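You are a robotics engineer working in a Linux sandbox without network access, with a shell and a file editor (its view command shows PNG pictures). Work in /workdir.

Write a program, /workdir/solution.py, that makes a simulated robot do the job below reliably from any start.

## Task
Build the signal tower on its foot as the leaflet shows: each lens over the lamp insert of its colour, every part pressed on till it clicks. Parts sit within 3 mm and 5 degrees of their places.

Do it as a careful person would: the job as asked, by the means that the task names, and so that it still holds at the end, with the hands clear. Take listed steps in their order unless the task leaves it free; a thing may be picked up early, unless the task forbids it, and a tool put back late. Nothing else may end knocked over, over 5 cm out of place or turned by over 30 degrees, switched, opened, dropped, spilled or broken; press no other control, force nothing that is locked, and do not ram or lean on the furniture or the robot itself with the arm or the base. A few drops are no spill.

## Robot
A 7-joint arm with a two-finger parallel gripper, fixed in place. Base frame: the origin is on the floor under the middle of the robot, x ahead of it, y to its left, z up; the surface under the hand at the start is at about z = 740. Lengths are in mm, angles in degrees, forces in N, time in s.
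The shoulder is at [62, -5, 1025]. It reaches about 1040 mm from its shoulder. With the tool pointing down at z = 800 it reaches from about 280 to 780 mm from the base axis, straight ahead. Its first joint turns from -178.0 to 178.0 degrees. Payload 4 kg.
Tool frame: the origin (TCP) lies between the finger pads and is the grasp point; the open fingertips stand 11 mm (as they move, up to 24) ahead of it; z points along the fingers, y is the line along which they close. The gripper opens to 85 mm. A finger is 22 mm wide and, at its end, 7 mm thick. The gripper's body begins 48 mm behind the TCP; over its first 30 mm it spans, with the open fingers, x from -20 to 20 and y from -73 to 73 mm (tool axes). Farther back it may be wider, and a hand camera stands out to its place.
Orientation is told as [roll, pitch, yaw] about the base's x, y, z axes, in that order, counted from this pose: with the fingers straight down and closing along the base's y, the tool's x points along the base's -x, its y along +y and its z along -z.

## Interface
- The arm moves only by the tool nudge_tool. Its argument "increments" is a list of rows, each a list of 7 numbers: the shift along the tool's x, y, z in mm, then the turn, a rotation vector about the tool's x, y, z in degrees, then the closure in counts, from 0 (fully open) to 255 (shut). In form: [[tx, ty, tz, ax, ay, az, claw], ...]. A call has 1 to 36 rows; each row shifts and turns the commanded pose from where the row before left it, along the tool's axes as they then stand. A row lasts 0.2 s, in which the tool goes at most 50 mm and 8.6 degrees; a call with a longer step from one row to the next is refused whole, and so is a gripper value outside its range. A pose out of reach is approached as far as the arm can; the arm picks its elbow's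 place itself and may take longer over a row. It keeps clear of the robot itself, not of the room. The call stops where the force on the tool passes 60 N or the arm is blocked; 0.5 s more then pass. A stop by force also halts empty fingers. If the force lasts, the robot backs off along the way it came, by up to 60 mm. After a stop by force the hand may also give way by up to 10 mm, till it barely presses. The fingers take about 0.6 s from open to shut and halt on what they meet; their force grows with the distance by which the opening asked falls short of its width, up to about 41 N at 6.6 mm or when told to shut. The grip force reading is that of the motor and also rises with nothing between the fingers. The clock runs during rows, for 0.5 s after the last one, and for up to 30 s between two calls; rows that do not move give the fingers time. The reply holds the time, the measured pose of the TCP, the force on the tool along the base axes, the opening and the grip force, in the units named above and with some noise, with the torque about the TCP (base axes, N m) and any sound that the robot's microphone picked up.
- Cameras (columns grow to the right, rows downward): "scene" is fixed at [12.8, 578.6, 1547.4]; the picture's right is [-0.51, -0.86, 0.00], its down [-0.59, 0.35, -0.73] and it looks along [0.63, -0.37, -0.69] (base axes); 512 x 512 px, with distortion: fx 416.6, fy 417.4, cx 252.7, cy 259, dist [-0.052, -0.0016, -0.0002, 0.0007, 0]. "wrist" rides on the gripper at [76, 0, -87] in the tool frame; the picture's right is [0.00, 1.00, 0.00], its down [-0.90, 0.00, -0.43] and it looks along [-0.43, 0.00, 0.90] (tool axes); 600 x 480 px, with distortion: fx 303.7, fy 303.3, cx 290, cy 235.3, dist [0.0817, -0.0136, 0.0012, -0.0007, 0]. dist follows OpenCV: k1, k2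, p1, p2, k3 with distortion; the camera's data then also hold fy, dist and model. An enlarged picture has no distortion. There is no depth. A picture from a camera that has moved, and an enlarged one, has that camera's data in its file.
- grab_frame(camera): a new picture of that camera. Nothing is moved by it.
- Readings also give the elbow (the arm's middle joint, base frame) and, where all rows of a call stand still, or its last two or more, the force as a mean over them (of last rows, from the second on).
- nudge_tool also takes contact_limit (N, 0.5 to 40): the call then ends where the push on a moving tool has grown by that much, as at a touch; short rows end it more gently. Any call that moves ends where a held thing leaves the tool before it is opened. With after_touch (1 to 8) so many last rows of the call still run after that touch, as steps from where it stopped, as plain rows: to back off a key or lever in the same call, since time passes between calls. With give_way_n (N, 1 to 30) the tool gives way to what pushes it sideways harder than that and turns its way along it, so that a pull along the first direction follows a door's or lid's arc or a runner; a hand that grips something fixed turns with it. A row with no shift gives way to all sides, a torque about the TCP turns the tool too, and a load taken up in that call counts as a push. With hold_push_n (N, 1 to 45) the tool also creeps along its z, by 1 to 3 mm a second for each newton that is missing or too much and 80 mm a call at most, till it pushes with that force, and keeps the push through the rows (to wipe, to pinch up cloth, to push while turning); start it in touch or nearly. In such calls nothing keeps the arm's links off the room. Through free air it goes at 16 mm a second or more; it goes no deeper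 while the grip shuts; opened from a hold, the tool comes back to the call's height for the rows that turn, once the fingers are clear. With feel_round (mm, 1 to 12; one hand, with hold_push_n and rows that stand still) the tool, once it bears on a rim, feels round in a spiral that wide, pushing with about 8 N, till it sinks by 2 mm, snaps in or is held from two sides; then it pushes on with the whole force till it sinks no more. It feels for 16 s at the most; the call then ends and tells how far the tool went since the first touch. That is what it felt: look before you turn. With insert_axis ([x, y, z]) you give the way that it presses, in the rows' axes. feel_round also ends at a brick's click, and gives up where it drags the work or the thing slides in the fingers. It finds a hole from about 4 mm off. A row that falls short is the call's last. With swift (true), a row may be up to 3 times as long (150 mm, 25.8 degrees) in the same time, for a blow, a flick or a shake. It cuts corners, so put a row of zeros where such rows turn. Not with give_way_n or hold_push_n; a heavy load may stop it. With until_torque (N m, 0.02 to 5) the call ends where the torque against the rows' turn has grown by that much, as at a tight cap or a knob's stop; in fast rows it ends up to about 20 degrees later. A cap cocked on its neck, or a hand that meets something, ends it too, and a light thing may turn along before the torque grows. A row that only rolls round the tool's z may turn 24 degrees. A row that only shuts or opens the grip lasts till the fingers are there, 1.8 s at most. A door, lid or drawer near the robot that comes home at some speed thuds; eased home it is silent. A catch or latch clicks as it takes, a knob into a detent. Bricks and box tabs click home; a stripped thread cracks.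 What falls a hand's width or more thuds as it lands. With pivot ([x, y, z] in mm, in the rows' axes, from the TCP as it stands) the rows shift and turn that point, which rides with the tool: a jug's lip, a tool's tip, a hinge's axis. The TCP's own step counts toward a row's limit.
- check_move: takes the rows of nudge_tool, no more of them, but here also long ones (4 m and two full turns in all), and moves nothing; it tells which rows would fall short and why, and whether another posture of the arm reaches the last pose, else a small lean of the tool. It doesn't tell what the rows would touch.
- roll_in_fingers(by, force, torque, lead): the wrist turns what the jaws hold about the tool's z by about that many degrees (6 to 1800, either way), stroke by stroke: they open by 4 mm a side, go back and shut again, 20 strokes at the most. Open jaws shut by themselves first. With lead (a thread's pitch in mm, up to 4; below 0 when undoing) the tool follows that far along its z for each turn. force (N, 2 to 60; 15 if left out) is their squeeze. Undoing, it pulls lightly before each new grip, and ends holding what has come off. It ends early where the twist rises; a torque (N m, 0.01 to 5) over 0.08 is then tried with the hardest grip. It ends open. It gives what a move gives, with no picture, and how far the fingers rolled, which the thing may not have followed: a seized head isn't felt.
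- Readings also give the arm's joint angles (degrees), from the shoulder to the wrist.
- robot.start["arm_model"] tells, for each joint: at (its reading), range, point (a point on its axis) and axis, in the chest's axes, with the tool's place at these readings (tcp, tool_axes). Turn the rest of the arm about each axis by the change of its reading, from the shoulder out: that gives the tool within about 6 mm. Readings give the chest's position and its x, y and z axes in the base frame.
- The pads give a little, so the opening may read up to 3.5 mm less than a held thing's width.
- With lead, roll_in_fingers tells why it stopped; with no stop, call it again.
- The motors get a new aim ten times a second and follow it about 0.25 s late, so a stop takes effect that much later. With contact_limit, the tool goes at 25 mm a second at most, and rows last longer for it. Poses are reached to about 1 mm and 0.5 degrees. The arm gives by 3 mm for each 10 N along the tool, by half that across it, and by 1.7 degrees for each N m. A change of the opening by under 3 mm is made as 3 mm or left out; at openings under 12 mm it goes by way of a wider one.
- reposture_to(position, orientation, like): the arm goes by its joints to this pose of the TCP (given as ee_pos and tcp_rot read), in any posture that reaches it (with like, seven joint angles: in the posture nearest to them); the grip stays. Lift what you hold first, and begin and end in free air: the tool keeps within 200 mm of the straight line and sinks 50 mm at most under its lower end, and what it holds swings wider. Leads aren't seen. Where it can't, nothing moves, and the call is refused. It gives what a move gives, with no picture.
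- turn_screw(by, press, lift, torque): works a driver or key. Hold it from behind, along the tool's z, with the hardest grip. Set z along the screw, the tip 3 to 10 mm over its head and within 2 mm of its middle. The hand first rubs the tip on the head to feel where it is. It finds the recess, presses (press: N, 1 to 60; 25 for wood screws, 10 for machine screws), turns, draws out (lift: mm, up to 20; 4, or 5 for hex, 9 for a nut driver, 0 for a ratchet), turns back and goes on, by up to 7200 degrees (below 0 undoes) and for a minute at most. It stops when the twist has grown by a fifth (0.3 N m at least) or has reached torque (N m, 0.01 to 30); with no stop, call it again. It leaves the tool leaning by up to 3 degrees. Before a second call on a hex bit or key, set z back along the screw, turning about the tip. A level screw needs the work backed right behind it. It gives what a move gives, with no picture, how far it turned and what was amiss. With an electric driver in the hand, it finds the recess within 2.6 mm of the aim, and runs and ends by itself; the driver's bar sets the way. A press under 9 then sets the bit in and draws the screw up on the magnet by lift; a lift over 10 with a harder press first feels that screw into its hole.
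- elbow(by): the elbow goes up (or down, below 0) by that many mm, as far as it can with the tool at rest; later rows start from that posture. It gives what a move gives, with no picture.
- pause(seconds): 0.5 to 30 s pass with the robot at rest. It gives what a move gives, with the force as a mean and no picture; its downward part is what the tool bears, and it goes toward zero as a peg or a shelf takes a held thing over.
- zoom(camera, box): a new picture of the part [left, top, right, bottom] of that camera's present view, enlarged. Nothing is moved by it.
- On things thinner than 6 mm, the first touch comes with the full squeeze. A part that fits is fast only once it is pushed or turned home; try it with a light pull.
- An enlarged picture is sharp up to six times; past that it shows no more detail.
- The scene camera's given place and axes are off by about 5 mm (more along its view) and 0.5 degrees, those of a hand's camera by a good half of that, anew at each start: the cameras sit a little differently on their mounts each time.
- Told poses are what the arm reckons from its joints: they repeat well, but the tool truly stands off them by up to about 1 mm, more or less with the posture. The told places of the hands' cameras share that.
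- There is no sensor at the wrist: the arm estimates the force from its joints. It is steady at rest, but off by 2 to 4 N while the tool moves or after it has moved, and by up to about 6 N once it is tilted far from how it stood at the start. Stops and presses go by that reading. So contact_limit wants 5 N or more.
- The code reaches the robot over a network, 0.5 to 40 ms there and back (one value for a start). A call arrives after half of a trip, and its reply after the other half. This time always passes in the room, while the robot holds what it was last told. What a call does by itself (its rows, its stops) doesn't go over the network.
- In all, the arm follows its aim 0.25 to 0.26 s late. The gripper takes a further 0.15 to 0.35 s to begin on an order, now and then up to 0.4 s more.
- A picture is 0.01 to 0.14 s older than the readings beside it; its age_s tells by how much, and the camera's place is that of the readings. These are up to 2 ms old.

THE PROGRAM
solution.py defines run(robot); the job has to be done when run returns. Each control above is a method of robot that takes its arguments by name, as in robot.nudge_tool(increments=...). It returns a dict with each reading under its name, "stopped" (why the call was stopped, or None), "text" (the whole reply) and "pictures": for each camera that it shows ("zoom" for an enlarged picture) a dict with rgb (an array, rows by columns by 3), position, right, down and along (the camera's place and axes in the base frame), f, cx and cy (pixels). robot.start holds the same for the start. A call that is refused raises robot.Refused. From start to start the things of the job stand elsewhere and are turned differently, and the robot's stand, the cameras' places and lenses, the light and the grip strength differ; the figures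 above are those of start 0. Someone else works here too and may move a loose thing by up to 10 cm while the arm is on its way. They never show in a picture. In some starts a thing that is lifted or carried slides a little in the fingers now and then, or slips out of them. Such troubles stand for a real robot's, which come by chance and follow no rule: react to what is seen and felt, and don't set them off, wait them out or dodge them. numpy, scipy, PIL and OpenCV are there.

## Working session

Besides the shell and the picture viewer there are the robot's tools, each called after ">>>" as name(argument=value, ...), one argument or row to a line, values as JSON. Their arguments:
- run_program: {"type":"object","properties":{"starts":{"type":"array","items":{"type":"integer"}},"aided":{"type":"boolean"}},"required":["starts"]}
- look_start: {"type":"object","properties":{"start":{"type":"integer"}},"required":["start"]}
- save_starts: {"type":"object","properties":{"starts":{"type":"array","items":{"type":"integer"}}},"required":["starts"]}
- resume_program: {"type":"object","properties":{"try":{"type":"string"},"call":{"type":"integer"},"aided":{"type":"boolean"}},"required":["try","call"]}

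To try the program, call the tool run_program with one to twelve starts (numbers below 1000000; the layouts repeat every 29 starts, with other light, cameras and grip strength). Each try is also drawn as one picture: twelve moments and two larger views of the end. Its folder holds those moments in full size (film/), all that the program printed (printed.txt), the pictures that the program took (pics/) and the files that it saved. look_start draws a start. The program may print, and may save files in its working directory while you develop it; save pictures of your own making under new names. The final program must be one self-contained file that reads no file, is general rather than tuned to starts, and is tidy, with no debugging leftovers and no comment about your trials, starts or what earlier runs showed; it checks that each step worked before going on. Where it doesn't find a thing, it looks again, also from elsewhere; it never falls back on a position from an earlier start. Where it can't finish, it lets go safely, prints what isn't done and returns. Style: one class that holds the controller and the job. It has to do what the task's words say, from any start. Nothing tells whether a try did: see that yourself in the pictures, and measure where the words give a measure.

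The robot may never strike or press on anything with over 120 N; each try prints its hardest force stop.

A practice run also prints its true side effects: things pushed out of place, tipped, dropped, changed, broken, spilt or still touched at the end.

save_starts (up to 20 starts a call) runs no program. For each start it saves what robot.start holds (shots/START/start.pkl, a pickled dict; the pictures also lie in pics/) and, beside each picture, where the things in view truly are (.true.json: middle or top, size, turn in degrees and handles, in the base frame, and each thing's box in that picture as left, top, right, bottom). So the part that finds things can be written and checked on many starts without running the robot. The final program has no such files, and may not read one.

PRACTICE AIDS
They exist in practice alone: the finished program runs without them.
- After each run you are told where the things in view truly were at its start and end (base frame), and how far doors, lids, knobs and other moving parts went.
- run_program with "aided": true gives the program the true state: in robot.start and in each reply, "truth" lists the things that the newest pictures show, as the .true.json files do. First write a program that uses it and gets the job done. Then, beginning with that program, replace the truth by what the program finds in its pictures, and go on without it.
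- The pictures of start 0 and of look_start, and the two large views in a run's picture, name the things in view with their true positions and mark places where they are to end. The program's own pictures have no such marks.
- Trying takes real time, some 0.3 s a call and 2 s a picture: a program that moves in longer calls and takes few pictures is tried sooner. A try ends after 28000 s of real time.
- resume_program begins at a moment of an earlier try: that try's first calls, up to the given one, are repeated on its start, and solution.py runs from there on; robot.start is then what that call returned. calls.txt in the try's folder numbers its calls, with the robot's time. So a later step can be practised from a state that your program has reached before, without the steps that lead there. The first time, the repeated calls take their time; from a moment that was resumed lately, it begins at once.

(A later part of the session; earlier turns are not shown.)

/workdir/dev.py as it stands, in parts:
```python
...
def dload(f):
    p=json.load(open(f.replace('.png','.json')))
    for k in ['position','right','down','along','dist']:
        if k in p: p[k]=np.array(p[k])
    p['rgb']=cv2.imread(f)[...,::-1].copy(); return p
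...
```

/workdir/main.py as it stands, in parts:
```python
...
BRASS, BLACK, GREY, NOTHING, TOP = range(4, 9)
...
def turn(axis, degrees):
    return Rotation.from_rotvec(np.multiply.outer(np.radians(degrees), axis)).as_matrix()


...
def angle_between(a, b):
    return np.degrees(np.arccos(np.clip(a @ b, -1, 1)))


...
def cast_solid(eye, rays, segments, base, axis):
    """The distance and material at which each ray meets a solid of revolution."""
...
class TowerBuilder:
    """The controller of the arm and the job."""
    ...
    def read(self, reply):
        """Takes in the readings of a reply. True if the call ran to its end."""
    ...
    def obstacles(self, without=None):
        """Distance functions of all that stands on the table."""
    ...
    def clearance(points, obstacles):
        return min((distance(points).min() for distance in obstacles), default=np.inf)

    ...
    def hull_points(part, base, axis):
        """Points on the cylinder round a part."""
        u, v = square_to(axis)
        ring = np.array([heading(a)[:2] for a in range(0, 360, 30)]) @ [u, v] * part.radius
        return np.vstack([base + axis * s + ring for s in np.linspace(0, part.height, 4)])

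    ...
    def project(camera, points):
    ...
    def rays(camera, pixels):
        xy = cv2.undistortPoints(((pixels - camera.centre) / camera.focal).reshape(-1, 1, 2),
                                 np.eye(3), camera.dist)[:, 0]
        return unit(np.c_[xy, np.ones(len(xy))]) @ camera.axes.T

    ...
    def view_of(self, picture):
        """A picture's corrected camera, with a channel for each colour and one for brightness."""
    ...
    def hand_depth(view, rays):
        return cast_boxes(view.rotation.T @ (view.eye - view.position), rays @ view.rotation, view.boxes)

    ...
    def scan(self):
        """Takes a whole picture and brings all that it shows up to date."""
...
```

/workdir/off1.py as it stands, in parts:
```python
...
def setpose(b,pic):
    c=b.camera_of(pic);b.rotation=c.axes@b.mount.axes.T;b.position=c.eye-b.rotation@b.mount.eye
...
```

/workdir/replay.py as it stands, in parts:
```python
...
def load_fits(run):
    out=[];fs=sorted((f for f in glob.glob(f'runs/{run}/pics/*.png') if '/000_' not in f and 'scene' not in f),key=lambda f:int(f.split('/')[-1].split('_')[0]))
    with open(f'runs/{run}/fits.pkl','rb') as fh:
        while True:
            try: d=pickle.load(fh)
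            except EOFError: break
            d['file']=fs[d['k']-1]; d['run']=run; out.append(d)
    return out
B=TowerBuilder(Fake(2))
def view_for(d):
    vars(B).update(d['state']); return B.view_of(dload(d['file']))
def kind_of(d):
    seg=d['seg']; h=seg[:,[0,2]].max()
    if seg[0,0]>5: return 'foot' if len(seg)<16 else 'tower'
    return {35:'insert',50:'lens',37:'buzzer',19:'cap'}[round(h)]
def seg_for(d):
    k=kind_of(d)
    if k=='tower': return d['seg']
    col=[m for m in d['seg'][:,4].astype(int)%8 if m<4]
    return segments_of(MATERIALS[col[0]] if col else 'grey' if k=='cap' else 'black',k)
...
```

View /workdir/tmp/m1.png

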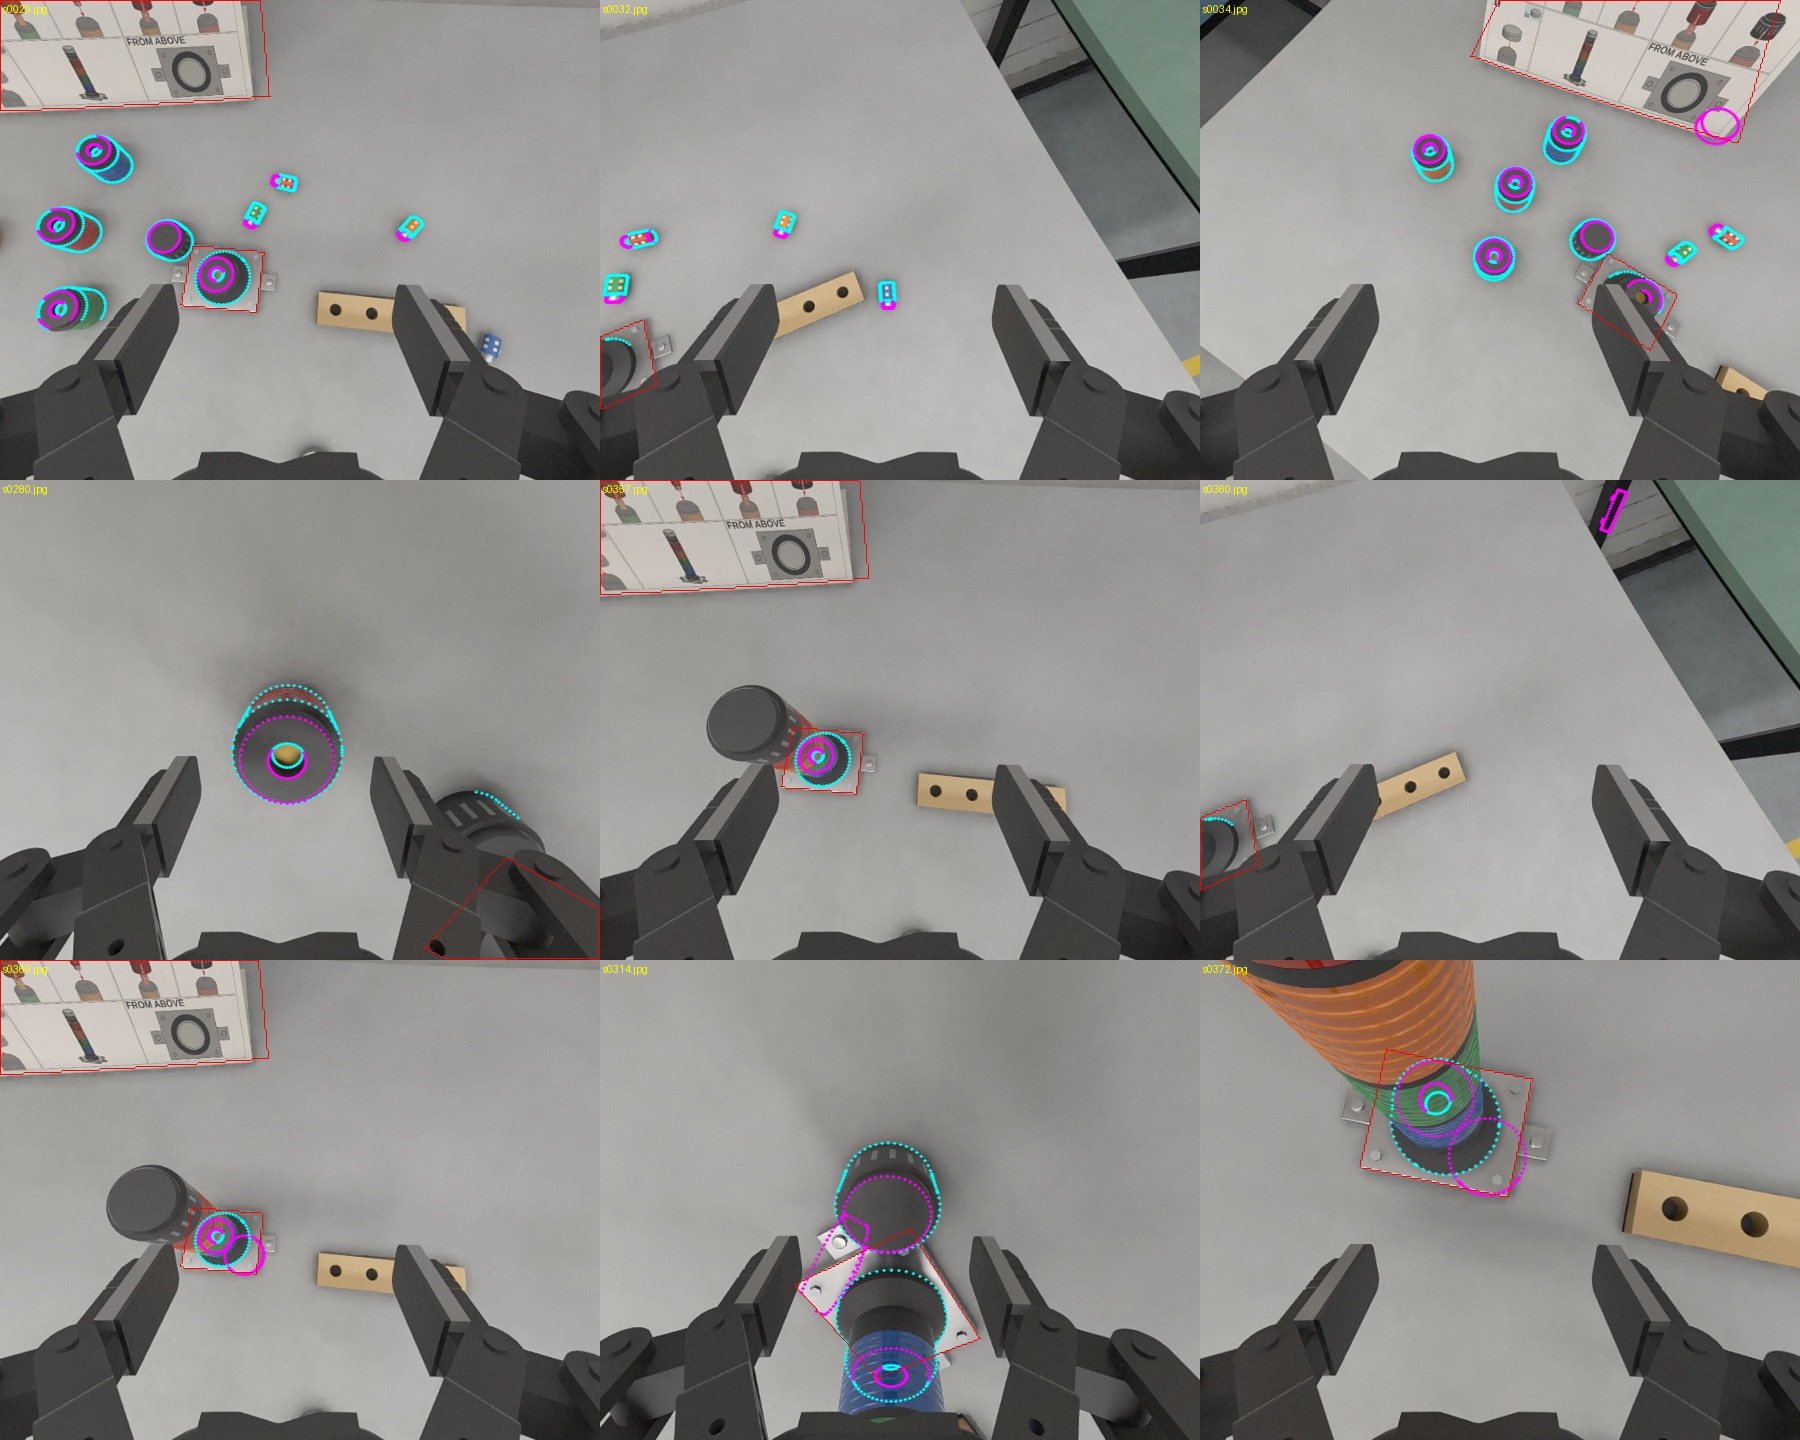

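```bash
cd /workdir && cat replay.py | head -70; cat dev.py; ls runs/025_start4/pics | head; cat runs/025_start4/pics/002_wrist.json | head -c 1500; ls runs | tr '\n' ' '; head -5 runs/025_start4/calls.txt | cut -c1-300
```

```text
exec(open('off1.py').read().split("if __name__")[0])
def load_fits(run):
    out=[];fs=sorted((f for f in glob.glob(f'runs/{run}/pics/*.png') if '/000_' not in f and 'scene' not in f),key=lambda f:int(f.split('/')[-1].split('_')[0]))
    with open(f'runs/{run}/fits.pkl','rb') as fh:
        while True:
            try: d=pickle.load(fh)
            except EOFError: break
            d['file']=fs[d['k']-1]; d['run']=run; out.append(d)
    return out
B=TowerBuilder(Fake(2))
def view_for(d):
    vars(B).update(d['state']); return B.view_of(dload(d['file']))
def kind_of(d):
    seg=d['seg']; h=seg[:,[0,2]].max()
    if seg[0,0]>5: return 'foot' if len(seg)<16 else 'tower'
    return {35:'insert',50:'lens',37:'buzzer',19:'cap'}[round(h)]
def seg_for(d):
    k=kind_of(d)
    if k=='tower': return d['seg']
    col=[m for m in d['seg'][:,4].astype(int)%8 if m<4]
    return segments_of(MATERIALS[col[0]] if col else 'grey' if k=='cap' else 'black',k)
def refit(d,v=None,seg=None):
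    v=v or view_for(d); ax=np.array([a for b,a in d['guesses']])
    return B.fit(v,seg_for(d) if seg is None else seg,d['guesses'],d['shifts'],lambda a:d['turns'][(ax@a).argmax()],d['others'])
def truth_of(d,r):
    h=d['seg'][:,[0,2]].max(); c=r.base+r.axis*h/2; k=kind_of(d)
    ts=[np.array(t['centre']) for t in d['truth'] or [] if t['name'].endswith(k)]
    return min((c-t for t in ts),key=np.linalg.norm,default=None)
# development helpers (not part of the final program)
import json, glob, time, pickle
def dload(f):
    p=json.load(open(f.replace('.png','.json')))
    for k in ['position','right','down','along','dist']:
        if k in p: p[k]=np.array(p[k])
    p['rgb']=cv2.imread(f)[...,::-1].copy(); return p
def overlay(b,view,solids,k=1,gamma=.7):
    im=cv2.resize((255*(view.rgb/255.)**gamma).astype(np.uint8)[...,::-1],None,fx=k,fy=k,interpolation=cv2.INTER_CUBIC).copy()
    for seg,base,axis in solids:
        e=b.edges(view,seg,base,axis,())
        for (u,v),f in zip((e.pixels+.5)*k-.5,e.faint): cv2.circle(im,(int(round(u*16)),int(round(v*16))),16,(255,0,255) if f else (255,255,0),-1,cv2.LINE_AA,4)
    return im
def outline_of(b,view,im,fn,k=1,z=None):
    px=np.mgrid[0:view.size[1]:2,0:view.size[0]:2][::-1].reshape(2,-1).T.astype(float)
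    d=fn(b.on_level(view,px,z)).reshape(-1,(view.size[0]+1)//2)
    for c in cv2.findContours((d<.01).astype(np.uint8),cv2.RETR_LIST,cv2.CHAIN_APPROX_NONE)[0]: cv2.polylines(im,[c*2*k],True,(0,0,255),1)
_vo=TowerBuilder.view_of
def _view_of(self,picture):
    v=_vo(self,picture); v.rgb=picture['rgb']; self.last_view=v; return v
TowerBuilder.view_of=_view_of
000_scene.json
000_scene.png
000_wrist.json
000_wrist.png
003_wrist.json
003_wrist.png
006_wrist.json
006_wrist.png
008_wrist.json
008_wrist.png
003_start0 004_start0 005_start2 006_start2 007_start2 008_start2 009_start2 010_start2 011_start2 012_start2 013_start2 014_start2 015_start0 016_start0 016_start13 016_start14 016_start17 016_start18 016_start20 016_start22 016_start23 016_start27 016_start5 016_start6 016_start9 017_start0 017_start6 018_start2 019_start2 020_start2 021_start2 023_start0 023_start13 023_start17 024_start13 024_start17 024_start23 024_start5 025_start1 025_start3 025_start4 025_start7 025_start8 025_start9 1 8.3 s reposture_to
2 8.4 s grab_frame
3 13.4 s reposture_to
4 13.4 s grab_frame
5 17.9 s reposture_tocat: runs/025_start4/pics/002_wrist.json: No such file or directory
```

```bash
cd /workdir && cat tmp/t_slip.py tmp/t_cmp.py tmp/t_state.py
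```

```text
exec(open('replay.py').read())
from multiprocessing import Pool
import collections
def prep(d):
    kind=kind_of(d); seg=seg_for(d); col=[m for m in seg[:,4].astype(int)%8 if m<4]
    return B.new_part(MATERIALS[col[0]] if col else 'grey' if kind=='cap' else 'black',kind)
def measure(d,v,part,base,axis,sc=1):
    B.look=lambda *a:v; B.solids_near=lambda *a:d['others']
    B.held=Record(part=part,base=B.rotation.T@(base-B.position),axis=B.rotation.T@axis,width=20,score=sc)
    B.measure_held(); return B.held_base(),B.rotation@B.held.axis
def one(a):
    i,d=a; rng=np.random.default_rng(i); v=view_for(d); part=prep(d); r=d['result']; x,y,z=B.rotation.T
    b0,a0=measure(d,v,part,r.base,r.axis); out=[(np.linalg.norm(np.cross(b0-r.base,r.axis)),angle_between(a0,r.axis),0,0,0,0,B.held.score)]; ref=B.held.score
    for k in range(2):
        g=unit(-UP+y*y[2]) if rng.random()<.7 else unit(rng.normal()*x+rng.normal()*z)*.5
        m=rng.uniform(2,9 if part.kind in('insert','cap') else 22); ang=rng.uniform(-15,15)*(1 if part.kind=='insert' else .5)
        R=turn(y,ang); mid=r.base+r.axis*part.middle; ax=R@r.axis
        t=time.process_time(); b1,a1=measure(d,v,part,mid-g*m-ax*part.middle,ax,ref)
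        out.append((np.linalg.norm(np.cross(b1-r.base,r.axis)),angle_between(a1,r.axis),m*np.linalg.norm(g),ang,time.process_time()-t,ref,B.held.score))
    return d['run'],d['n'],part.kind,out
ds=[]
for run in sys.argv[1:]:
    F={}
    for d in load_fits(run):
        if d['tag']=='measure_held' and d['n'] not in F: F[d['n']]=d
    L=[d for d in F.values() if d['result'].score>.55 and (t:=truth_of(d,d['result'])) is not None and np.linalg.norm(t)<4.6]
    ds+=[d for d in L if kind_of(d)!='cap'][::3]+[d for d in L if kind_of(d)=='cap'][:4]
with Pool(2) as p: R=p.map(one,list(enumerate(ds)))
G=collections.defaultdict(list)
for run,n,kind,out in R:
    for k,o in enumerate(out):
        G[kind,k>0].append(o)
        if o[0]>3 or o[1]>6: print(run[4:],n,kind,'err %.1f %.1f slip %.0f %.0f'%o[:4],'%.2f/%.2f'%o[5:],end='; ')
print()
for k,v in sorted(G.items()):
    v=np.array(v); print(k,len(v),'median',np.median(v[:,:2],0),'p90',np.percentile(v[:,:2],90,0),'bad',((v[:,0]>3)|(v[:,1]>6)).sum(),'cpu %.1f'%v[:,4].mean())
exec(open('replay.py').read())
from multiprocessing import Pool
def one(d):
    r=refit(d); o=d['result']; t=truth_of(d,r); t0=truth_of(d,o)
    return d['run'],d['n'],d['tag'],kind_of(d),o.score,r.score,r.seen,np.linalg.norm(r.base-o.base),angle_between(r.axis,o.axis),t0,t
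ds=[d for run in sys.argv[1:] for d in load_fits(run)]
with Pool(2) as p: R=p.map(one,ds)
import collections
G=collections.defaultdict(list)
for r in R:
    G[r[2],r[3]].append(r)
    if r[7]>1.5 or r[8]>3 or r[5]<.58: print(r[0],r[1],r[2],r[3],'sc %.2f->%.2f seen %.2f moved %.1f ang %.1f'%r[4:9],r[9],r[10])
for k,v in G.items(): print(k,len(v),'old %.2f new %.2f min %.2f'%(np.mean([r[4] for r in v]),np.mean([r[5] for r in v]),min(r[5] for r in v)))
exec(open('off1.py').read().split("if __name__")[0])
def load_state(f):
    b=TowerBuilder.__new__(TowerBuilder); d,n=pickle.load(open(f,'rb')); vars(b).update(d); b.paper=[]; return b
def topview(b,centre,half=110,k=4,extra=None):
    g=np.mgrid[-half:half:1/k,-half:half:1/k]; pts=np.stack([centre[0]-g[0],centre[1]-g[1],np.full_like(g[0],b.table+7)],-1)
    d=np.min([f(pts) for f in b.obstacles()],0)
    im=np.where(d[...,None]<0,(90,90,90),(255,255,255)).astype(np.uint8).copy()
    if extra is not None:
        for p in extra:
            if p[2]<b.table+30: cv2.circle(im,(int((centre[1]-p[1]+half)*k),int((centre[0]-p[0]+half)*k)),2,(0,0,255),-1)
    return im
if __name__=='__main__':
  ims=[]
  for f in sys.argv[1:]:
    b=load_state(f); p=b.parts[len(b.built)]
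    print(p.name,p.base,p.axis,b.holder,b.plate_yaw,b.foot.base)
    t=time.time(); g=b.plan_grip(p,b.goals(p,False)); print(time.time()-t,g and (g.position,g.cost,g.opening,g.hold.axis,g.hold.base))
    ims.append(topview(b,p.base,extra=g and g.position+hand_points(g.opening)@g.rotation.T))
  cv2.imwrite('tmp/a.png',np.hstack(ims))
```

```bash
cd /workdir && cat off1.py | head -30; ls shots | tr '\n' ' '; cat runs/025_start4/pics/003_wrist.json | tr -d ' \n' | head -c 700; echo; ls runs/016_start5 | head -20 | tr '\n' ' '; ls runs/025_start4/pics | tail -5; cat tmp/lay.py | head -20
```

```text
exec(open('main.py').read());exec(open('dev.py').read());exec(open('tmp/lay.py').read())
np.set_printoptions(precision=1,suppress=True,linewidth=200)
import sys
class Fake:
    def __init__(s,n): s.start=pickle.load(open(f'shots/{n}/start.pkl','rb'))
    def grab_frame(s,camera): return {'pictures':{'wrist':s.pic}}
    def zoom(s,camera,box): return {'pictures':{'zoom':s.pic}}
def setpose(b,pic):
    c=b.camera_of(pic);b.rotation=c.axes@b.mount.axes.T;b.position=c.eye-b.rotation@b.mount.eye
if __name__=='__main__':
  ims=[]
  for n in map(int,sys.argv[1:]):
    r=Fake(n);b=TowerBuilder(r);fs=sorted(glob.glob(f'runs/016_start{n}/pics/*wrist.png'))[-3:]
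    t=time.time();vs=[]
    for f in (fs[1],fs[0],fs[2]):
        r.pic=dload(f);setpose(b,r.pic);b.scan();vs.append(b.last_view)
    b.place_leaflet()
    s=f'{n} t={time.time()-t:.1f} foot {b.foot.base} holder {b.holder is not None} leaflet {b.leaflet}\n  '
    for p in b.parts:
        T=[v for k,v in LAY[n].items() if k.split()[0]==p.name.split()[0] and k.split()[-1]==p.kind][0]
        s+=f'{p.name[0]}{p.kind[0]} '+('MISSING ' if p.base is None else f'{p.base+p.axis*p.height/2-T[:3]} '+(f'{(azimuth(p.axis)-T[3]+45)%90-45:.0f}° ' if p.kind=='insert' else ''))
    print(s)
    im=overlay(b,vs[0],[(p.segments,p.base,p.axis) for p in b.parts+[b.foot] if p.base is not None])
    if b.leaflet: outline_of(b,vs[0],im,b.leaflet_distance,z=740)
    if b.holder: outline_of(b,vs[0],im,block(*b.holder,760),z=756)
    im[cv2.morphologyEx(vs[0].beyond_hand if hasattr(vs[0],'beyond_hand') else np.ones(im.shape[:2],np.uint8),cv2.MORPH_GRADIENT,np.ones((2,2)))>0]=(0,255,0)
    ims.append(im)
  while len(ims)%3: ims.append(ims[0]*0)
  cv2.imwrite('tmp/m1.png',np.vstack([np.hstack(ims[i:i+3]) for i in range(0,len(ims),3)]))
0 1 10 11 12 13 14 15 16 17 18 19 2 20 21 22 23 24 25 26 27 28 3 4 5 6 7 8 9 {"position":[549.8,47.9,1196.5],"right":[0.0888,-0.996,-0.0031],"down":[-0.9646,-0.0852,-0.2499],"along":[0.2486,0.0252,-0.9683],"f":303.7,"cx":290.0,"cy":235.3,"fy":303.3,"dist":[0.0817,-0.0136,0.0012,-0.0007,0],"model":"radial","age_s":0.052}
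calls.txt film film.png pics printed.txt solution.py 411_wrist.png
413_wrist.json
413_wrist.png
417_wrist.json
417_wrist.png
import re,numpy as np,json,glob
LAY={}
t=open('/workdir/tmp/layouts.txt').read().split('--- ')[1:]
for b in t:
    h,l=b.strip().split('\n');n=int(h.split()[0]);d={}
    for m in re.finditer(r'([a-z ]+) \[(-?\d+), (-?\d+), (-?\d+)\] y(-?\d+)',l): d[m[1].strip()]=np.array([float(m[i]) for i in (2,3,4,5)])
    LAY[n]=d
```

```bash
cd /workdir && cat > tmp/t_capset.py <<'EOF'
# builds the dataset of whole pictures with the builder's state
exec(open('replay.py').read())
import re,copy
items=[]
for d in sorted(glob.glob('runs/02[3-9]_start*')):
    run=d[5:]; n=int(run.split('start')[1])%29
    states={int(f[-8:-4]):f for f in glob.glob(d+'/state*.pkl')}
    if not states: continue
    log=open(d+'/log.txt').read()
    ns=sorted(int(f[-8:-4]) for f in glob.glob(d+'/s0*.jpg'))
    fs=sorted((f for f in glob.glob(d+'/pics/*_wrist.png') if '/000_' not in f),key=lambda f:int(f.split('/')[-1].split('_')[0]))
    if len(ns)!=len(fs): print('skip',d,len(ns),len(fs)); continue
    ws=[(int(m[1]),float(m[2])) for m in re.finditer(r'\[(\d+) \d+\] +\.nudge .* w ([\d.]+)',log)]
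    for k,f in zip(ns,fs):
        s=max([x for x in states if x<k],default=min(states)); w=[85]+[x for i,x in ws if i<k]
        items.append(dict(run=run,n=k,file=f,state=states[s],opening=round(min(w[-1],85)*2)/2,cap=LAY[n]['grey tower cap'][:3] if 'grey tower cap' in LAY[n] else [v for q,v in LAY[n].items() if q.endswith('cap')][0][:3]))
pickle.dump(items,open('tmp/capset.pkl','wb')); print(len(items))
EOF
python tmp/t_capset.py
cat > tmp/t_cap.py <<'EOF'
exec(open('replay.py').read())
from multiprocessing import Pool
items=pickle.load(open('tmp/capset.pkl','rb'))
def load(it):
    b=TowerBuilder.__new__(TowerBuilder); d,n=pickle.load(open(it['state'],'rb')); vars(b).update(d); b.paper=[]
    pic=dload(it['file']); setpose(b,pic); b.opening=it['opening']; b.held=None
    v=b.view_of(pic); b.look=lambda *a:v; b.inspect=lambda *a,**k:True
    return b,v
def one(it):
    b,v=load(it); cap=b.parts[-1]; cap.base=None
    if len(b.built)==10: return []
    det=b.detect; b.detect=lambda *a:None; b.scan(); out=[]
    fr=b.fit_resting
    def spy(*a,**k):
        r=fr(*a,**k); out.append(r); return r
    b.fit_resting=spy; det(v,cap); res=[]
    for r in out:
        if r.score<.45: continue
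        mid=r.base+r.axis*9.5; px=b.project(v,mid)
        hull=cv2.convexHull(b.project(v,b.hull_points(Record(radius=23,height=12),r.base+2*r.axis,r.axis)).round().astype(np.int32))
        m=cv2.fillConvexPoly(np.zeros(v.value.shape,np.uint8),hull,1)>0; m&=v.beyond_hand>0
        val=v.value[m]/v.level if m.any() else np.zeros(1)
        res.append(dict(run=it['run'],n=it['n'],err=np.linalg.norm((mid-it['cap'])[:2]),score=r.score,seen=r.seen,up=r.axis[2],pct=np.percentile(val,[5,50,95]),room=b.clearance(b.hull_points(cap,r.base,r.axis),b.obstacles(cap)),px=px,file=it['file'],mid=mid,
             out=-cv2.pointPolygonTest(b.area,tuple(mid[:2]),True),dist=np.linalg.norm(mid-v.eye),chosen=cap.base is r.base))
    p=b.project(v,it['cap']); vis=((p>15)&(p<v.size-15)).all() and v.beyond_hand[int(p[1]),int(p[0])]>0 and (it['cap']-v.eye)@v.axes[:,2]>0
    if vis and not any(r['err']<12 for r in res): res.append(dict(run=it['run'],n=it['n'],err=-1,px=p,file=it['file'],dist=np.linalg.norm(it['cap']-v.eye)))
    return res
if __name__=='__main__':
    with Pool(2) as p: R=sum(p.map(one,items),[])
    pickle.dump(R,open('tmp/capres.pkl','wb'))
    for name,sel in (('TRUE',lambda r:0<=r['err']<12),('FALSE',lambda r:r['err']>=12 and r['score']>.55 and r['seen']>.6)):
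        print(name,sum(map(sel,R)))
        for r in sorted(filter(sel,R),key=lambda r:r['score'])[:25] if name=='TRUE' else sorted(filter(sel,R),key=lambda r:-r['score'])[:25]:
            print(r['run'][2:],r['n'],'err %.0f sc %.2f/%.2f up %.0f room %.0f out %.0f d %.0f'%tuple(r[k] for k in('err','score','seen','up','room','out','dist')),r['pct'].round(2).tolist(),'CH' if r['chosen'] else '')
    print('MISSED',[(r['run'][2:],r['n'],int(r['dist'])) for r in R if r['err']<0])
EOF
time python tmp/t_cap.py
```

```text
283
TRUE 121
3_start0 358 err 9 sc 0.69/0.83 up 1 room 99 out 5 d 225 [0.97, 1.18, 1.28] 
4_start23 293 err 1 sc 0.70/0.30 up 1 room 43 out -0 d 226 [0.67, 1.14, 1.21] 
4_start23 256 err 9 sc 0.72/0.54 up -1 room 38 out -3 d 331 [0.48, 0.81, 1.08] 
4_start13 174 err 3 sc 0.73/0.87 up 1 room 35 out -46 d 266 [0.66, 1.3, 1.34] CH
5_start8 319 err 1 sc 0.73/0.31 up 1 room 63 out 0 d 325 [0.58, 0.64, 1.24] 
4_start17 155 err 7 sc 0.76/0.68 up 1 room 69 out 6 d 409 [0.74, 1.28, 1.37] 
4_start13 37 err 10 sc 0.78/0.42 up -1 room 26 out -54 d 252 [0.55, 1.16, 1.23] 
5_start1 35 err 10 sc 0.80/0.51 up 1 room 54 out 9 d 541 [1.15, 1.21, 1.28] 
5_start8 313 err 5 sc 0.80/0.41 up -1 room 59 out -3 d 323 [0.57, 1.17, 1.32] 
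3_start13 23 err 4 sc 0.82/1.00 up 1 room 32 out -50 d 473 [1.11, 1.19, 1.25] CH
3_start13 2 err 4 sc 0.85/1.00 up 1 room 32 out -50 d 474 [1.12, 1.2, 1.26] CH
4_start17 374 err 3 sc 0.85/0.78 up 1 room 140 out 1 d 383 [0.69, 1.2, 1.27] CH
4_start13 28 err 1 sc 0.86/1.00 up 1 room 33 out -47 d 472 [1.11, 1.2, 1.26] CH
4_start13 2 err 1 sc 0.86/1.00 up 1 room 34 out -47 d 472 [1.12, 1.19, 1.26] CH
5_start1 179 err 1 sc 0.86/0.71 up 1 room 114 out 0 d 395 [0.72, 1.23, 1.29] CH
3_start0 29 err 2 sc 0.87/0.39 up 1 room 92 out 2 d 647 [0.61, 1.08, 1.23] 
3_start0 29 err 4 sc 0.87/0.39 up -1 room 87 out -1 d 644 [0.59, 1.0, 1.23] 
3_start0 101 err 1 sc 0.87/0.64 up 1 room 93 out 1 d 261 [0.69, 1.17, 1.25] 
3_start13 190 err 0 sc 0.87/1.00 up 1 room 37 out -54 d 179 [0.99, 1.24, 1.31] CH
3_start0 287 err 2 sc 0.88/1.00 up 1 room 92 out 2 d 453 [0.67, 1.15, 1.24] CH
5_start3 35 err 1 sc 0.88/0.41 up 1 room 55 out 1 d 577 [0.72, 1.27, 1.31] 
3_start13 194 err 0 sc 0.88/1.00 up 1 room 37 out -53 d 177 [0.97, 1.21, 1.31] CH
4_start17 155 err 8 sc 0.89/0.61 up -1 room 54 out -3 d 394 [0.71, 1.26, 1.36] 
3_start13 33 err 5 sc 0.89/0.63 up 1 room 28 out -54 d 267 [0.66, 1.19, 1.26] 
4_start13 257 err 4 sc 0.89/1.00 up 1 room 35 out -48 d 329 [0.64, 1.18, 1.25] CH
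FALSE 181
3_start17 455 err 412 sc 0.93/1.00 up 1 room 71 out -4 d 185 [1.01, 1.09, 1.33] CH
3_start17 451 err 412 sc 0.92/1.00 up 1 room 71 out -4 d 186 [1.01, 1.13, 1.34] CH
5_start8 301 err 587 sc 0.92/0.86 up 0 room 155 out 188 d 543 [0.07, 0.45, 0.65] CH
5_start4 348 err 475 sc 0.90/0.84 up 0 room 257 out 154 d 588 [0.56, 0.64, 0.91] CH
3_start17 429 err 413 sc 0.90/1.00 up 1 room 73 out -8 d 177 [1.01, 1.13, 1.31] CH
3_start17 326 err 413 sc 0.87/1.00 up 1 room 74 out -7 d 177 [1.02, 1.14, 1.31] CH
3_start17 305 err 413 sc 0.87/1.00 up 1 room 74 out -7 d 177 [1.02, 1.14, 1.32] CH
3_start0 101 err 21 sc 0.87/0.62 up 0 room 96 out -9 d 233 [0.65, 1.17, 1.25] 
3_start13 359 err 250 sc 0.86/1.00 up 1 room 86 out -4 d 170 [0.85, 1.1, 1.24] CH
3_start13 236 err 251 sc 0.86/1.00 up 1 room 86 out -4 d 176 [0.89, 1.11, 1.28] CH
3_start17 408 err 413 sc 0.85/1.00 up 1 room 75 out -8 d 176 [1.03, 1.14, 1.32] CH
3_start13 256 err 251 sc 0.85/1.00 up 1 room 86 out -4 d 176 [0.89, 1.11, 1.28] CH
3_start17 429 err 263 sc 0.85/0.60 up 1 room -19 out -99 d 248 [0.11, 0.28, 0.6] 
3_start17 388 err 413 sc 0.85/1.00 up 1 room 74 out -7 d 177 [1.02, 1.15, 1.32] CH
3_start17 367 err 413 sc 0.85/1.00 up 1 room 73 out -7 d 177 [1.01, 1.13, 1.31] CH
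3_start13 215 err 251 sc 0.84/1.00 up 1 room 86 out -4 d 176 [0.9, 1.1, 1.28] CH
3_start17 347 err 412 sc 0.84/1.00 up 1 room 73 out -8 d 177 [1.02, 1.14, 1.3] CH
3_start13 277 err 251 sc 0.84/1.00 up 1 room 86 out -4 d 169 [0.86, 1.1, 1.25] CH
4_start13 433 err 133 sc 0.83/0.70 up 1 room -19 out -107 d 223 [0.14, 0.3, 0.93] 
5_start3 319 err 279 sc 0.83/0.65 up 1 room -17 out -101 d 210 [0.14, 0.33, 1.21] 
3_start13 443 err 250 sc 0.83/1.00 up 1 room 85 out -4 d 169 [0.85, 1.09, 1.25] CH
3_start13 380 err 250 sc 0.83/1.00 up 1 room 85 out -5 d 168 [0.85, 1.1, 1.25] CH
4_start17 118 err 265 sc 0.83/0.75 up 1 room -17 out -98 d 256 [0.14, 0.46, 1.21] CH
4_start17 118 err 264 sc 0.82/0.75 up 1 room -17 out -98 d 256 [0.15, 0.46, 1.21] 
3_start13 339 err 250 sc 0.82/1.00 up 1 room 85 out -5 d 169 [0.85, 1.09, 1.24] CH
MISSED [('4_start5', 57, 339), ('5_start3', 111, 382)]
real	2m16.726s
user	4m22.669s
sys	0m1.336s
```

```bash
cd /workdir && cat > tmp/t_cap2.py <<'EOF'
import pickle,numpy as np,cv2
R=[r for r in pickle.load(open('tmp/capres.pkl','rb')) if r['err']>=0]
def show(r): print(r['run'][2:],r['n'],'err %.0f sc %.2f/%.2f up %.0f room %.0f out %.0f d %.0f'%tuple(r[k] for k in('err','score','seen','up','room','out','dist')),r['pct'].round(2).tolist(),'CH' if r['chosen'] else '')
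T=[r for r in R if r['err']<12 and r['seen']>.7]
print('true',len(T),'score',np.percentile([r['score'] for r in T],[0,5,50]).round(2),'median',np.percentile([r['pct'][1] for r in T],[0,5,50,100]).round(2),'p95',np.percentile([r['pct'][2] for r in T],[0,5,50,100]).round(2))
F=[r for r in R if r['err']>=12 and r['score']>.6 and r['seen']>.7 and not (r['run'] in('023_start13','023_start17') and r['dist']<200 and r['room']>60)]
print('false',len(F))
F2=[r for r in F if r['pct'][1]>.9]
for r in F2: show(r)
ims=[]
for r in F2+T[::4]:
    im=cv2.copyMakeBorder(cv2.imread(r['file']),70,70,70,70,0); x,y=r['px'].astype(int); c=im[y:y+140,x:x+140].copy()
    cv2.putText(c,'%.2f %.0f'%(r['score'],r['err']),(2,14),0,.45,(0,255,255),1); ims.append(c)
while len(ims)%10: ims.append(ims[0]*0)
cv2.imwrite('tmp/m1.png',np.vstack([np.hstack(ims[i:i+10]) for i in range(0,len(ims),10)]))
EOF
python tmp/t_cap2.py
```

```text
true 88 score [0.69 0.85 0.95] median [1.07 1.1  1.2  1.3 ] p95 [1.12 1.19 1.28 1.34]
false 82
3_start0 36 err 237 sc 0.68/1.00 up 0 room -0 out -122 d 144 [0.52, 1.68, 1.98] CH
3_start0 36 err 240 sc 0.64/1.00 up 0 room -7 out -123 d 152 [0.52, 1.7, 1.98] 
3_start0 36 err 239 sc 0.67/1.00 up 0 room -7 out -122 d 152 [0.5, 1.59, 1.97] 
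3_start0 168 err 232 sc 0.63/0.78 up 0 room -3 out -89 d 170 [0.3, 1.07, 1.62] CH
3_start0 284 err 305 sc 0.74/0.73 up 1 room -11 out -72 d 412 [0.24, 1.09, 1.58] 
3_start17 270 err 283 sc 0.63/0.81 up 0 room -7 out -81 d 219 [0.62, 1.68, 1.83] CH
4_start17 57 err 197 sc 0.66/0.97 up 0 room -8 out -110 d 188 [0.71, 1.48, 1.59] CH
4_start23 293 err 157 sc 0.72/0.70 up 0 room -8 out -123 d 180 [0.67, 1.37, 1.68] CH
5_start4 2 err 233 sc 0.72/0.81 up 1 room -12 out -41 d 444 [0.29, 0.97, 1.26] CH
5_start4 6 err 570 sc 0.65/1.00 up 1 room -35 out -1 d 646 [0.77, 1.28, 1.33] CH
5_start4 29 err 284 sc 0.78/0.85 up 0 room -1 out -45 d 446 [0.82, 1.05, 1.29] CH
5_start4 34 err 571 sc 0.67/1.00 up 1 room -36 out 0 d 646 [0.77, 1.27, 1.33] CH
5_start4 105 err 348 sc 0.61/0.92 up 0 room -4 out -136 d 164 [0.44, 0.92, 1.18] CH
5_start4 314 err 307 sc 0.75/0.74 up 0 room -8 out -58 d 188 [0.63, 1.52, 1.7] CH
5_start7 2 err 371 sc 0.71/1.00 up 0 room -0 out -73 d 423 [0.79, 1.0, 1.16] 
5_start7 2 err 310 sc 0.76/1.00 up 0 room -1 out -109 d 426 [0.74, 0.96, 1.08] CH
5_start7 28 err 370 sc 0.68/1.00 up 0 room -0 out -75 d 424 [0.84, 0.99, 1.17] CH
5_start8 313 err 358 sc 0.69/0.90 up 0 room -4 out -122 d 277 [0.61, 1.59, 1.82] CH
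5_start9 3 err 288 sc 0.77/1.00 up 1 room -39 out 182 d 644 [0.98, 1.29, 1.35] 
5_start9 7 err 1055 sc 0.64/1.00 up 0 room 442 out 491 d 624 [1.09, 1.11, 1.14] CH
5_start9 27 err 289 sc 0.75/1.00 up 1 room -41 out 181 d 643 [0.88, 1.28, 1.35] 
5_start9 27 err 288 sc 0.75/1.00 up 1 room -40 out 183 d 645 [1.04, 1.29, 1.35] 
5_start9 33 err 1055 sc 0.64/1.00 up 0 room 442 out 491 d 625 [1.09, 1.11, 1.13] CH
```

View /workdir/tmp/m1.png

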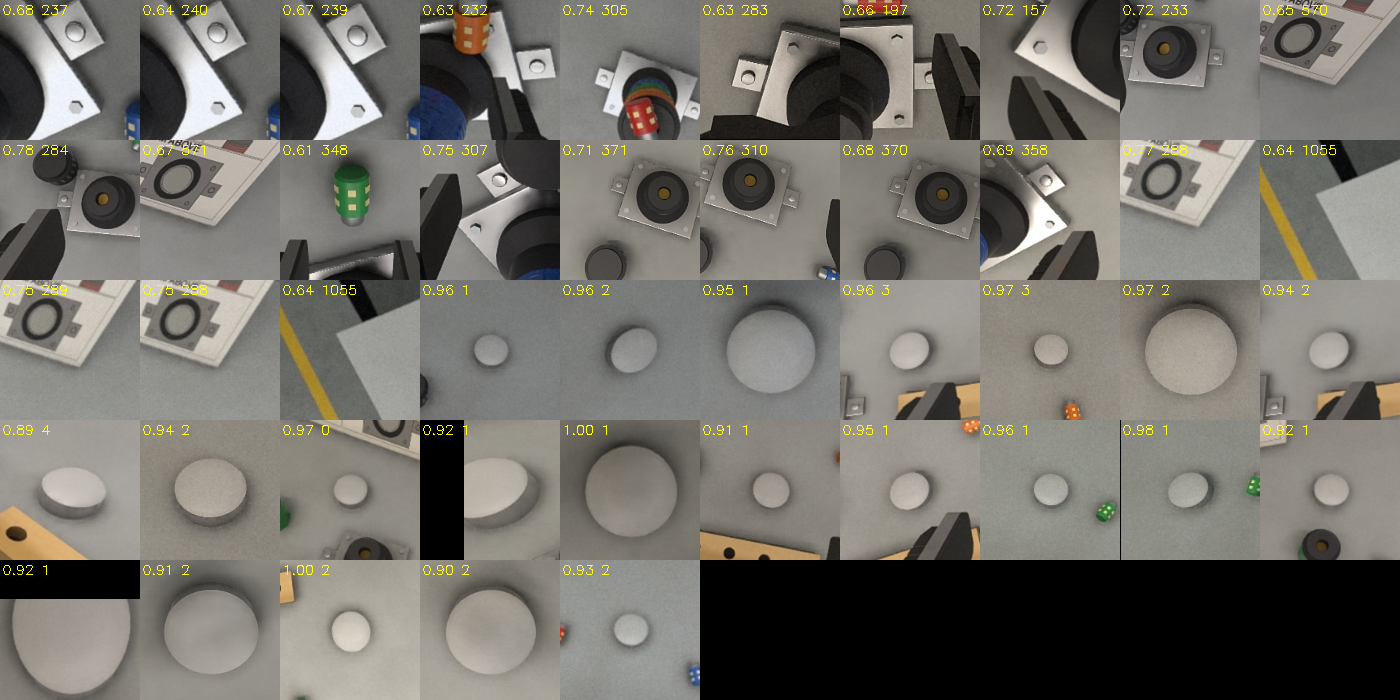

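```bash
cd /workdir && cat > tmp/t_like.py <<'EOF'
exec(open('replay.py').read())
from multiprocessing import Pool
import collections
def grain(b,view,rays):
    px=b.project(view,view.eye+rays@b.rotation.T*100)
    im=map_coordinates(cv2.GaussianBlur(view.channels[BLACK],(0,0),1.2),[px[...,1],px[...,0]],order=1,mode='nearest')
    gy,gx=np.gradient(im); g=gx+1j*gy
    return g**2/(np.abs(g)**2+EPS**2)
EPS=float(sys.argv[1])
def rays_of(b,view,seg,base,axis):
    px=np.mgrid[0:view.size[1]:3,0:view.size[0]:3][::-1].transpose(1,2,0).astype(float)
    r=b.rays(view,px.reshape(-1,2)); d,_=cast_solid(view.eye,r,seg,base,axis); h=b.hand_depth(view,r)
    m=cv2.dilate(np.isfinite(d).reshape(px.shape[:2]).astype(np.uint8),np.ones((3,3)))>0
    m&=cv2.dilate((np.isfinite(h)&(h<d)).reshape(px.shape[:2]).astype(np.uint8),np.ones((7,7)))==0
    return (r@b.rotation).reshape(*px.shape[:2],3),m
def like(a,c,m): return (a*c.conj()).real[m].sum()/np.sqrt((np.abs(a[m])**2).sum()*(np.abs(c[m])**2).sum())
def one(pair):
    d0,d1=pair; v0=view_for(d0); r=d0['result']; rays,m=rays_of(B,v0,seg_for(d0),r.base,r.axis); g0=grain(B,v0,rays); l0=B.rotation.T@(r.base-B.position); a0=B.rotation.T@r.axis
    v1=view_for(d1); r1=d1['result']; l1=B.rotation.T@(r1.base-B.position); a1=B.rotation.T@r1.axis
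    out=[like(g0,grain(B,v1,rays),m)]
    for mm in (.5,1.5,3,6): out.append(like(g0,grain(B,v1,rays@turn([0,1.,0],np.degrees(mm/115))),m))
    return d1['run'],d1['n'],kind_of(d1),out,np.linalg.norm(l1-l0),angle_between(a0,a1),r.score,r1.score
P=[]
for run in sys.argv[2:]:
    F={};prev=None
    for d in load_fits(run):
        if d['tag']=='measure_held':
            if d['n'] in F: continue
            F[d['n']]=d
            if prev is not None and kind_of(prev)==kind_of(d): P.append((prev,d))
            prev=d
        elif d['tag'] in('inspect','press'): prev=None
with Pool(2) as p: R=p.map(one,P)
G=collections.defaultdict(list)
for r in R:
    G[r[2]].append(r[3])
    if r[3][0]<.45 or r[4]>1.5 or r[5]>3: print(r[0][2:],r[1],r[2],np.round(r[3],2).tolist(),'moved %.1f %.1f sc %.2f %.2f'%r[4:])
for k,v in G.items(): print(k,len(v),'same',np.percentile(np.array(v)[:,0],[2,10,50]).round(2).tolist(),'shifted p50',np.percentile(v,50,0)[1:].round(2).tolist(),'max',np.max(v,0)[1:].round(2).tolist())
EOF
time python tmp/t_like.py .015 024_start17 024_start13 025_start3 025_start8 025_start1 025_start4
```

```text
4_start17 47 insert [0.15000000596046448, 0.12999999523162842, 0.07000000029802322, 0.12999999523162842, 0.10000000149011612] moved 4.1 0.7 sc 1.00 0.99
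4_start17 94 insert [0.38999998569488525, 0.27000001072883606, 0.27000001072883606, 0.23000000417232513, 0.05999999865889549] moved 1.9 0.4 sc 0.87 0.96
4_start17 169 insert [0.4699999988079071, 0.33000001311302185, 0.3100000023841858, 0.23999999463558197, 0.09000000357627869] moved 2.9 0.3 sc 0.95 0.94
4_start17 212 lens [0.2199999988079071, 0.1899999976158142, 0.12999999523162842, 0.14000000059604645, 0.12999999523162842] moved 2.7 1.8 sc 0.71 0.68
4_start17 214 lens [0.4300000071525574, 0.3400000035762787, 0.23000000417232513, 0.17000000178813934, 0.14000000059604645] moved 0.4 0.1 sc 0.68 0.67
4_start17 216 lens [0.4399999976158142, 0.4000000059604645, 0.25999999046325684, 0.1599999964237213, 0.14000000059604645] moved 0.1 0.1 sc 0.67 0.72
4_start17 243 insert [0.5299999713897705, 0.5799999833106995, 0.3700000047683716, 0.2800000011920929, 0.1899999976158142] moved 2.4 0.1 sc 0.96 0.78
4_start17 277 lens [0.4399999976158142, 0.3700000047683716, 0.23000000417232513, 0.17000000178813934, 0.15000000596046448] moved 0.2 0.4 sc 0.70 0.74
4_start17 281 lens [0.4300000071525574, 0.33000001311302185, 0.20000000298023224, 0.12999999523162842, 0.11999999731779099] moved 0.5 0.1 sc 0.75 0.72
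4_start17 309 insert [0.4699999988079071, 0.3199999928474426, 0.27000001072883606, 0.23000000417232513, 0.07000000029802322] moved 2.7 0.4 sc 0.92 0.96
4_start17 361 lens [0.6600000262260437, 0.550000011920929, 0.4000000059604645, 0.3499999940395355, 0.2800000011920929] moved 29.0 2.8 sc 0.09 0.90
4_start17 390 lens [0.47999998927116394, 0.41999998688697815, 0.3400000035762787, 0.3100000023841858, 0.23000000417232513] moved 1.5 0.2 sc 0.99 1.00
4_start17 416 lens [0.550000011920929, 0.49000000953674316, 0.4099999964237213, 0.3700000047683716, 0.3100000023841858] moved 2.3 0.3 sc 0.83 0.84
4_start17 452 buzzer [0.3799999952316284, 0.2800000011920929, 0.1899999976158142, 0.10000000149011612, 0.07999999821186066] moved 0.2 0.3 sc 0.90 0.90
4_start17 454 buzzer [0.4399999976158142, 0.4300000071525574, 0.23000000417232513, 0.12999999523162842, 0.09000000357627869] moved 0.3 0.2 sc 0.90 0.91
4_start17 485 cap [0.4099999964237213, 0.3799999952316284, 0.25999999046325684, 0.2199999988079071, 0.10000000149011612] moved 0.7 0.2 sc 0.82 0.82
4_start13 50 insert [0.5799999833106995, 0.44999998807907104, 0.3700000047683716, 0.30000001192092896, 0.10999999940395355] moved 2.2 0.3 sc 0.87 0.98
4_start13 184 insert [0.5699999928474426, 0.3199999928474426, 0.12999999523162842, 0.029999999329447746, 0.05000000074505806] moved 1.6 0.2 sc 0.70 0.72
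4_start13 208 insert [0.5799999833106995, 0.4000000059604645, 0.33000001311302185, 0.3700000047683716, 0.10999999940395355] moved 2.1 0.8 sc 0.92 0.95
4_start13 232 insert [0.8799999952316284, 0.5799999833106995, 0.2800000011920929, 0.25999999046325684, 0.07999999821186066] moved 11.1 18.7 sc 0.80 0.86
4_start13 241 insert [0.5600000023841858, 0.5, 0.2199999988079071, 0.1899999976158142, -0.009999999776482582] moved 1.6 1.3 sc 0.86 0.83
4_start13 273 insert [0.5799999833106995, 0.5400000214576721, 0.3400000035762787, 0.23999999463558197, 0.10000000149011612] moved 1.5 0.1 sc 0.86 0.73
4_start13 346 insert [0.5199999809265137, 0.46000000834465027, 0.3199999928474426, 0.2800000011920929, 0.15000000596046448] moved 1.8 0.1 sc 0.89 0.77
5_start3 124 insert [0.5, 0.49000000953674316, 0.3499999940395355, 0.30000001192092896, 0.18000000715255737] moved 1.7 0.3 sc 0.92 0.88
5_start3 194 insert [0.4300000071525574, 0.38999998569488525, 0.2800000011920929, 0.25, 0.18000000715255737] moved 1.5 2.5 sc 0.92 0.85
5_start3 296 lens [0.3700000047683716, 0.3700000047683716, 0.3700000047683716, 0.3700000047683716, 0.3199999928474426] moved 6.8 0.9 sc 0.79 0.73
5_start3 332 buzzer [0.7799999713897705, 0.6499999761581421, 0.4000000059604645, 0.27000001072883606, 0.1899999976158142] moved 14.3 35.7 sc 0.56 0.88
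5_start3 338 buzzer [0.8299999833106995, 0.6800000071525574, 0.49000000953674316, 0.38999998569488525, 0.4000000059604645] moved 12.4 18.7 sc 0.22 0.69
5_start8 57 insert [0.47999998927116394, 0.36000001430511475, 0.1899999976158142, 0.07000000029802322, 0.019999999552965164] moved 2.8 0.2 sc 0.92 0.95
5_start8 85 insert [0.49000000953674316, 0.4699999988079071, 0.23000000417232513, 0.3100000023841858, 0.18000000715255737] moved 2.9 0.2 sc 0.97 0.98
5_start8 150 insert [0.27000001072883606, 0.23000000417232513, 0.2199999988079071, 0.10000000149011612, 0.07999999821186066] moved 3.1 1.8 sc 0.99 0.92
5_start8 219 insert [0.47999998927116394, 0.38999998569488525, 0.2199999988079071, 0.11999999731779099, 0.03999999910593033] moved 3.6 3.1 sc 0.80 0.73
5_start8 220 insert [0.8299999833106995, 0.5699999928474426, 0.28999999165534973, 0.18000000715255737, 0.07000000029802322] moved 4.3 2.3 sc 0.73 0.81
5_start8 241 insert [0.5799999833106995, 0.5099999904632568, 0.4000000059604645, 0.36000001430511475, 0.10999999940395355] moved 2.7 0.3 sc 0.99 0.97
5_start8 249 insert [0.3499999940395355, 0.3400000035762787, 0.2199999988079071, 0.17000000178813934, 0.03999999910593033] moved 2.6 0.6 sc 0.97 0.93
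5_start8 330 insert [0.5299999713897705, 0.38999998569488525, 0.25999999046325684, 0.25999999046325684, 0.05000000074505806] moved 1.9 0.1 sc 0.96 0.95
5_start8 399 buzzer [0.3700000047683716, 0.3100000023841858, 0.2199999988079071, 0.17000000178813934, 0.1599999964237213] moved 0.4 1.6 sc 0.91 0.88
5_start1 52 insert [0.3799999952316284, 0.33000001311302185, 0.25999999046325684, 0.20999999344348907, 0.10999999940395355] moved 2.0 2.6 sc 0.92 0.80
5_start1 85 lens [0.41999998688697815, 0.33000001311302185, 0.20999999344348907, 0.18000000715255737, 0.09000000357627869] moved 0.5 0.2 sc 0.74 0.68
5_start1 118 insert [0.5099999904632568, 0.4300000071525574, 0.2800000011920929, 0.2199999988079071, 0.1599999964237213] moved 1.6 0.1 sc 0.88 0.77
5_start1 193 insert [0.41999998688697815, 0.4399999976158142, 0.28999999165534973, 0.2199999988079071, 0.14000000059604645] moved 1.8 0.1 sc 0.91 0.75
5_start1 260 insert [0.30000001192092896, 0.3199999928474426, 0.23000000417232513, 0.1899999976158142, 0.09000000357627869] moved 3.0 0.8 sc 0.93 0.94
5_start1 268 insert [0.4099999964237213, 0.3700000047683716, 0.2800000011920929, 0.15000000596046448, 0.05999999865889549] moved 0.8 8.4 sc 0.94 0.93
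5_start1 297 lens [0.3799999952316284, 0.3199999928474426, 0.20999999344348907, 0.14000000059604645, 0.12999999523162842] moved 0.9 0.4 sc 0.76 0.79
5_start1 330 buzzer [0.38999998569488525, 0.30000001192092896, 0.1899999976158142, 0.10999999940395355, 0.09000000357627869] moved 0.4 0.1 sc 0.90 0.89
5_start4 49 insert [0.47999998927116394, 0.33000001311302185, 0.2800000011920929, 0.14000000059604645, 0.05000000074505806] moved 2.0 0.2 sc 0.99 1.00
5_start4 116 insert [0.4399999976158142, 0.3199999928474426, 0.23000000417232513, 0.20999999344348907, 0.019999999552965164] moved 1.7 0.1 sc 0.96 0.95
5_start4 185 insert [0.5199999809265137, 0.3799999952316284, 0.3100000023841858, 0.27000001072883606, 0.07999999821186066] moved 2.0 0.3 sc 0.92 0.97
5_start4 222 lens [0.4300000071525574, 0.4399999976158142, 0.2800000011920929, 0.20000000298023224, 0.18000000715255737] moved 0.8 0.0 sc 0.78 0.76
insert 104 same [0.3, 0.47, 0.75] shifted p50 [0.5299999713897705, 0.30000001192092896, 0.23999999463558197, 0.10999999940395355] max [0.6899999976158142, 0.4699999988079071, 0.3700000047683716, 0.20999999344348907]
lens 77 same [0.37, 0.44, 0.65] shifted p50 [0.5299999713897705, 0.36000001430511475, 0.25999999046325684, 0.23000000417232513] max [0.7099999785423279, 0.550000011920929, 0.46000000834465027, 0.41999998688697815]
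buzzer 19 same [0.37, 0.39, 0.64] shifted p50 [0.5400000214576721, 0.3499999940395355, 0.25, 0.15000000596046448] max [0.7200000286102295, 0.49000000953674316, 0.38999998569488525, 0.4000000059604645]
cap 12 same [0.43, 0.51, 0.69] shifted p50 [0.5799999833106995, 0.36000001430511475, 0.23000000417232513, 0.03999999910593033] max [0.7900000214576721, 0.5, 0.3100000023841858, 0.10000000149011612]
real	0m39.020s
user	1m14.913s
sys	0m0.528s
```

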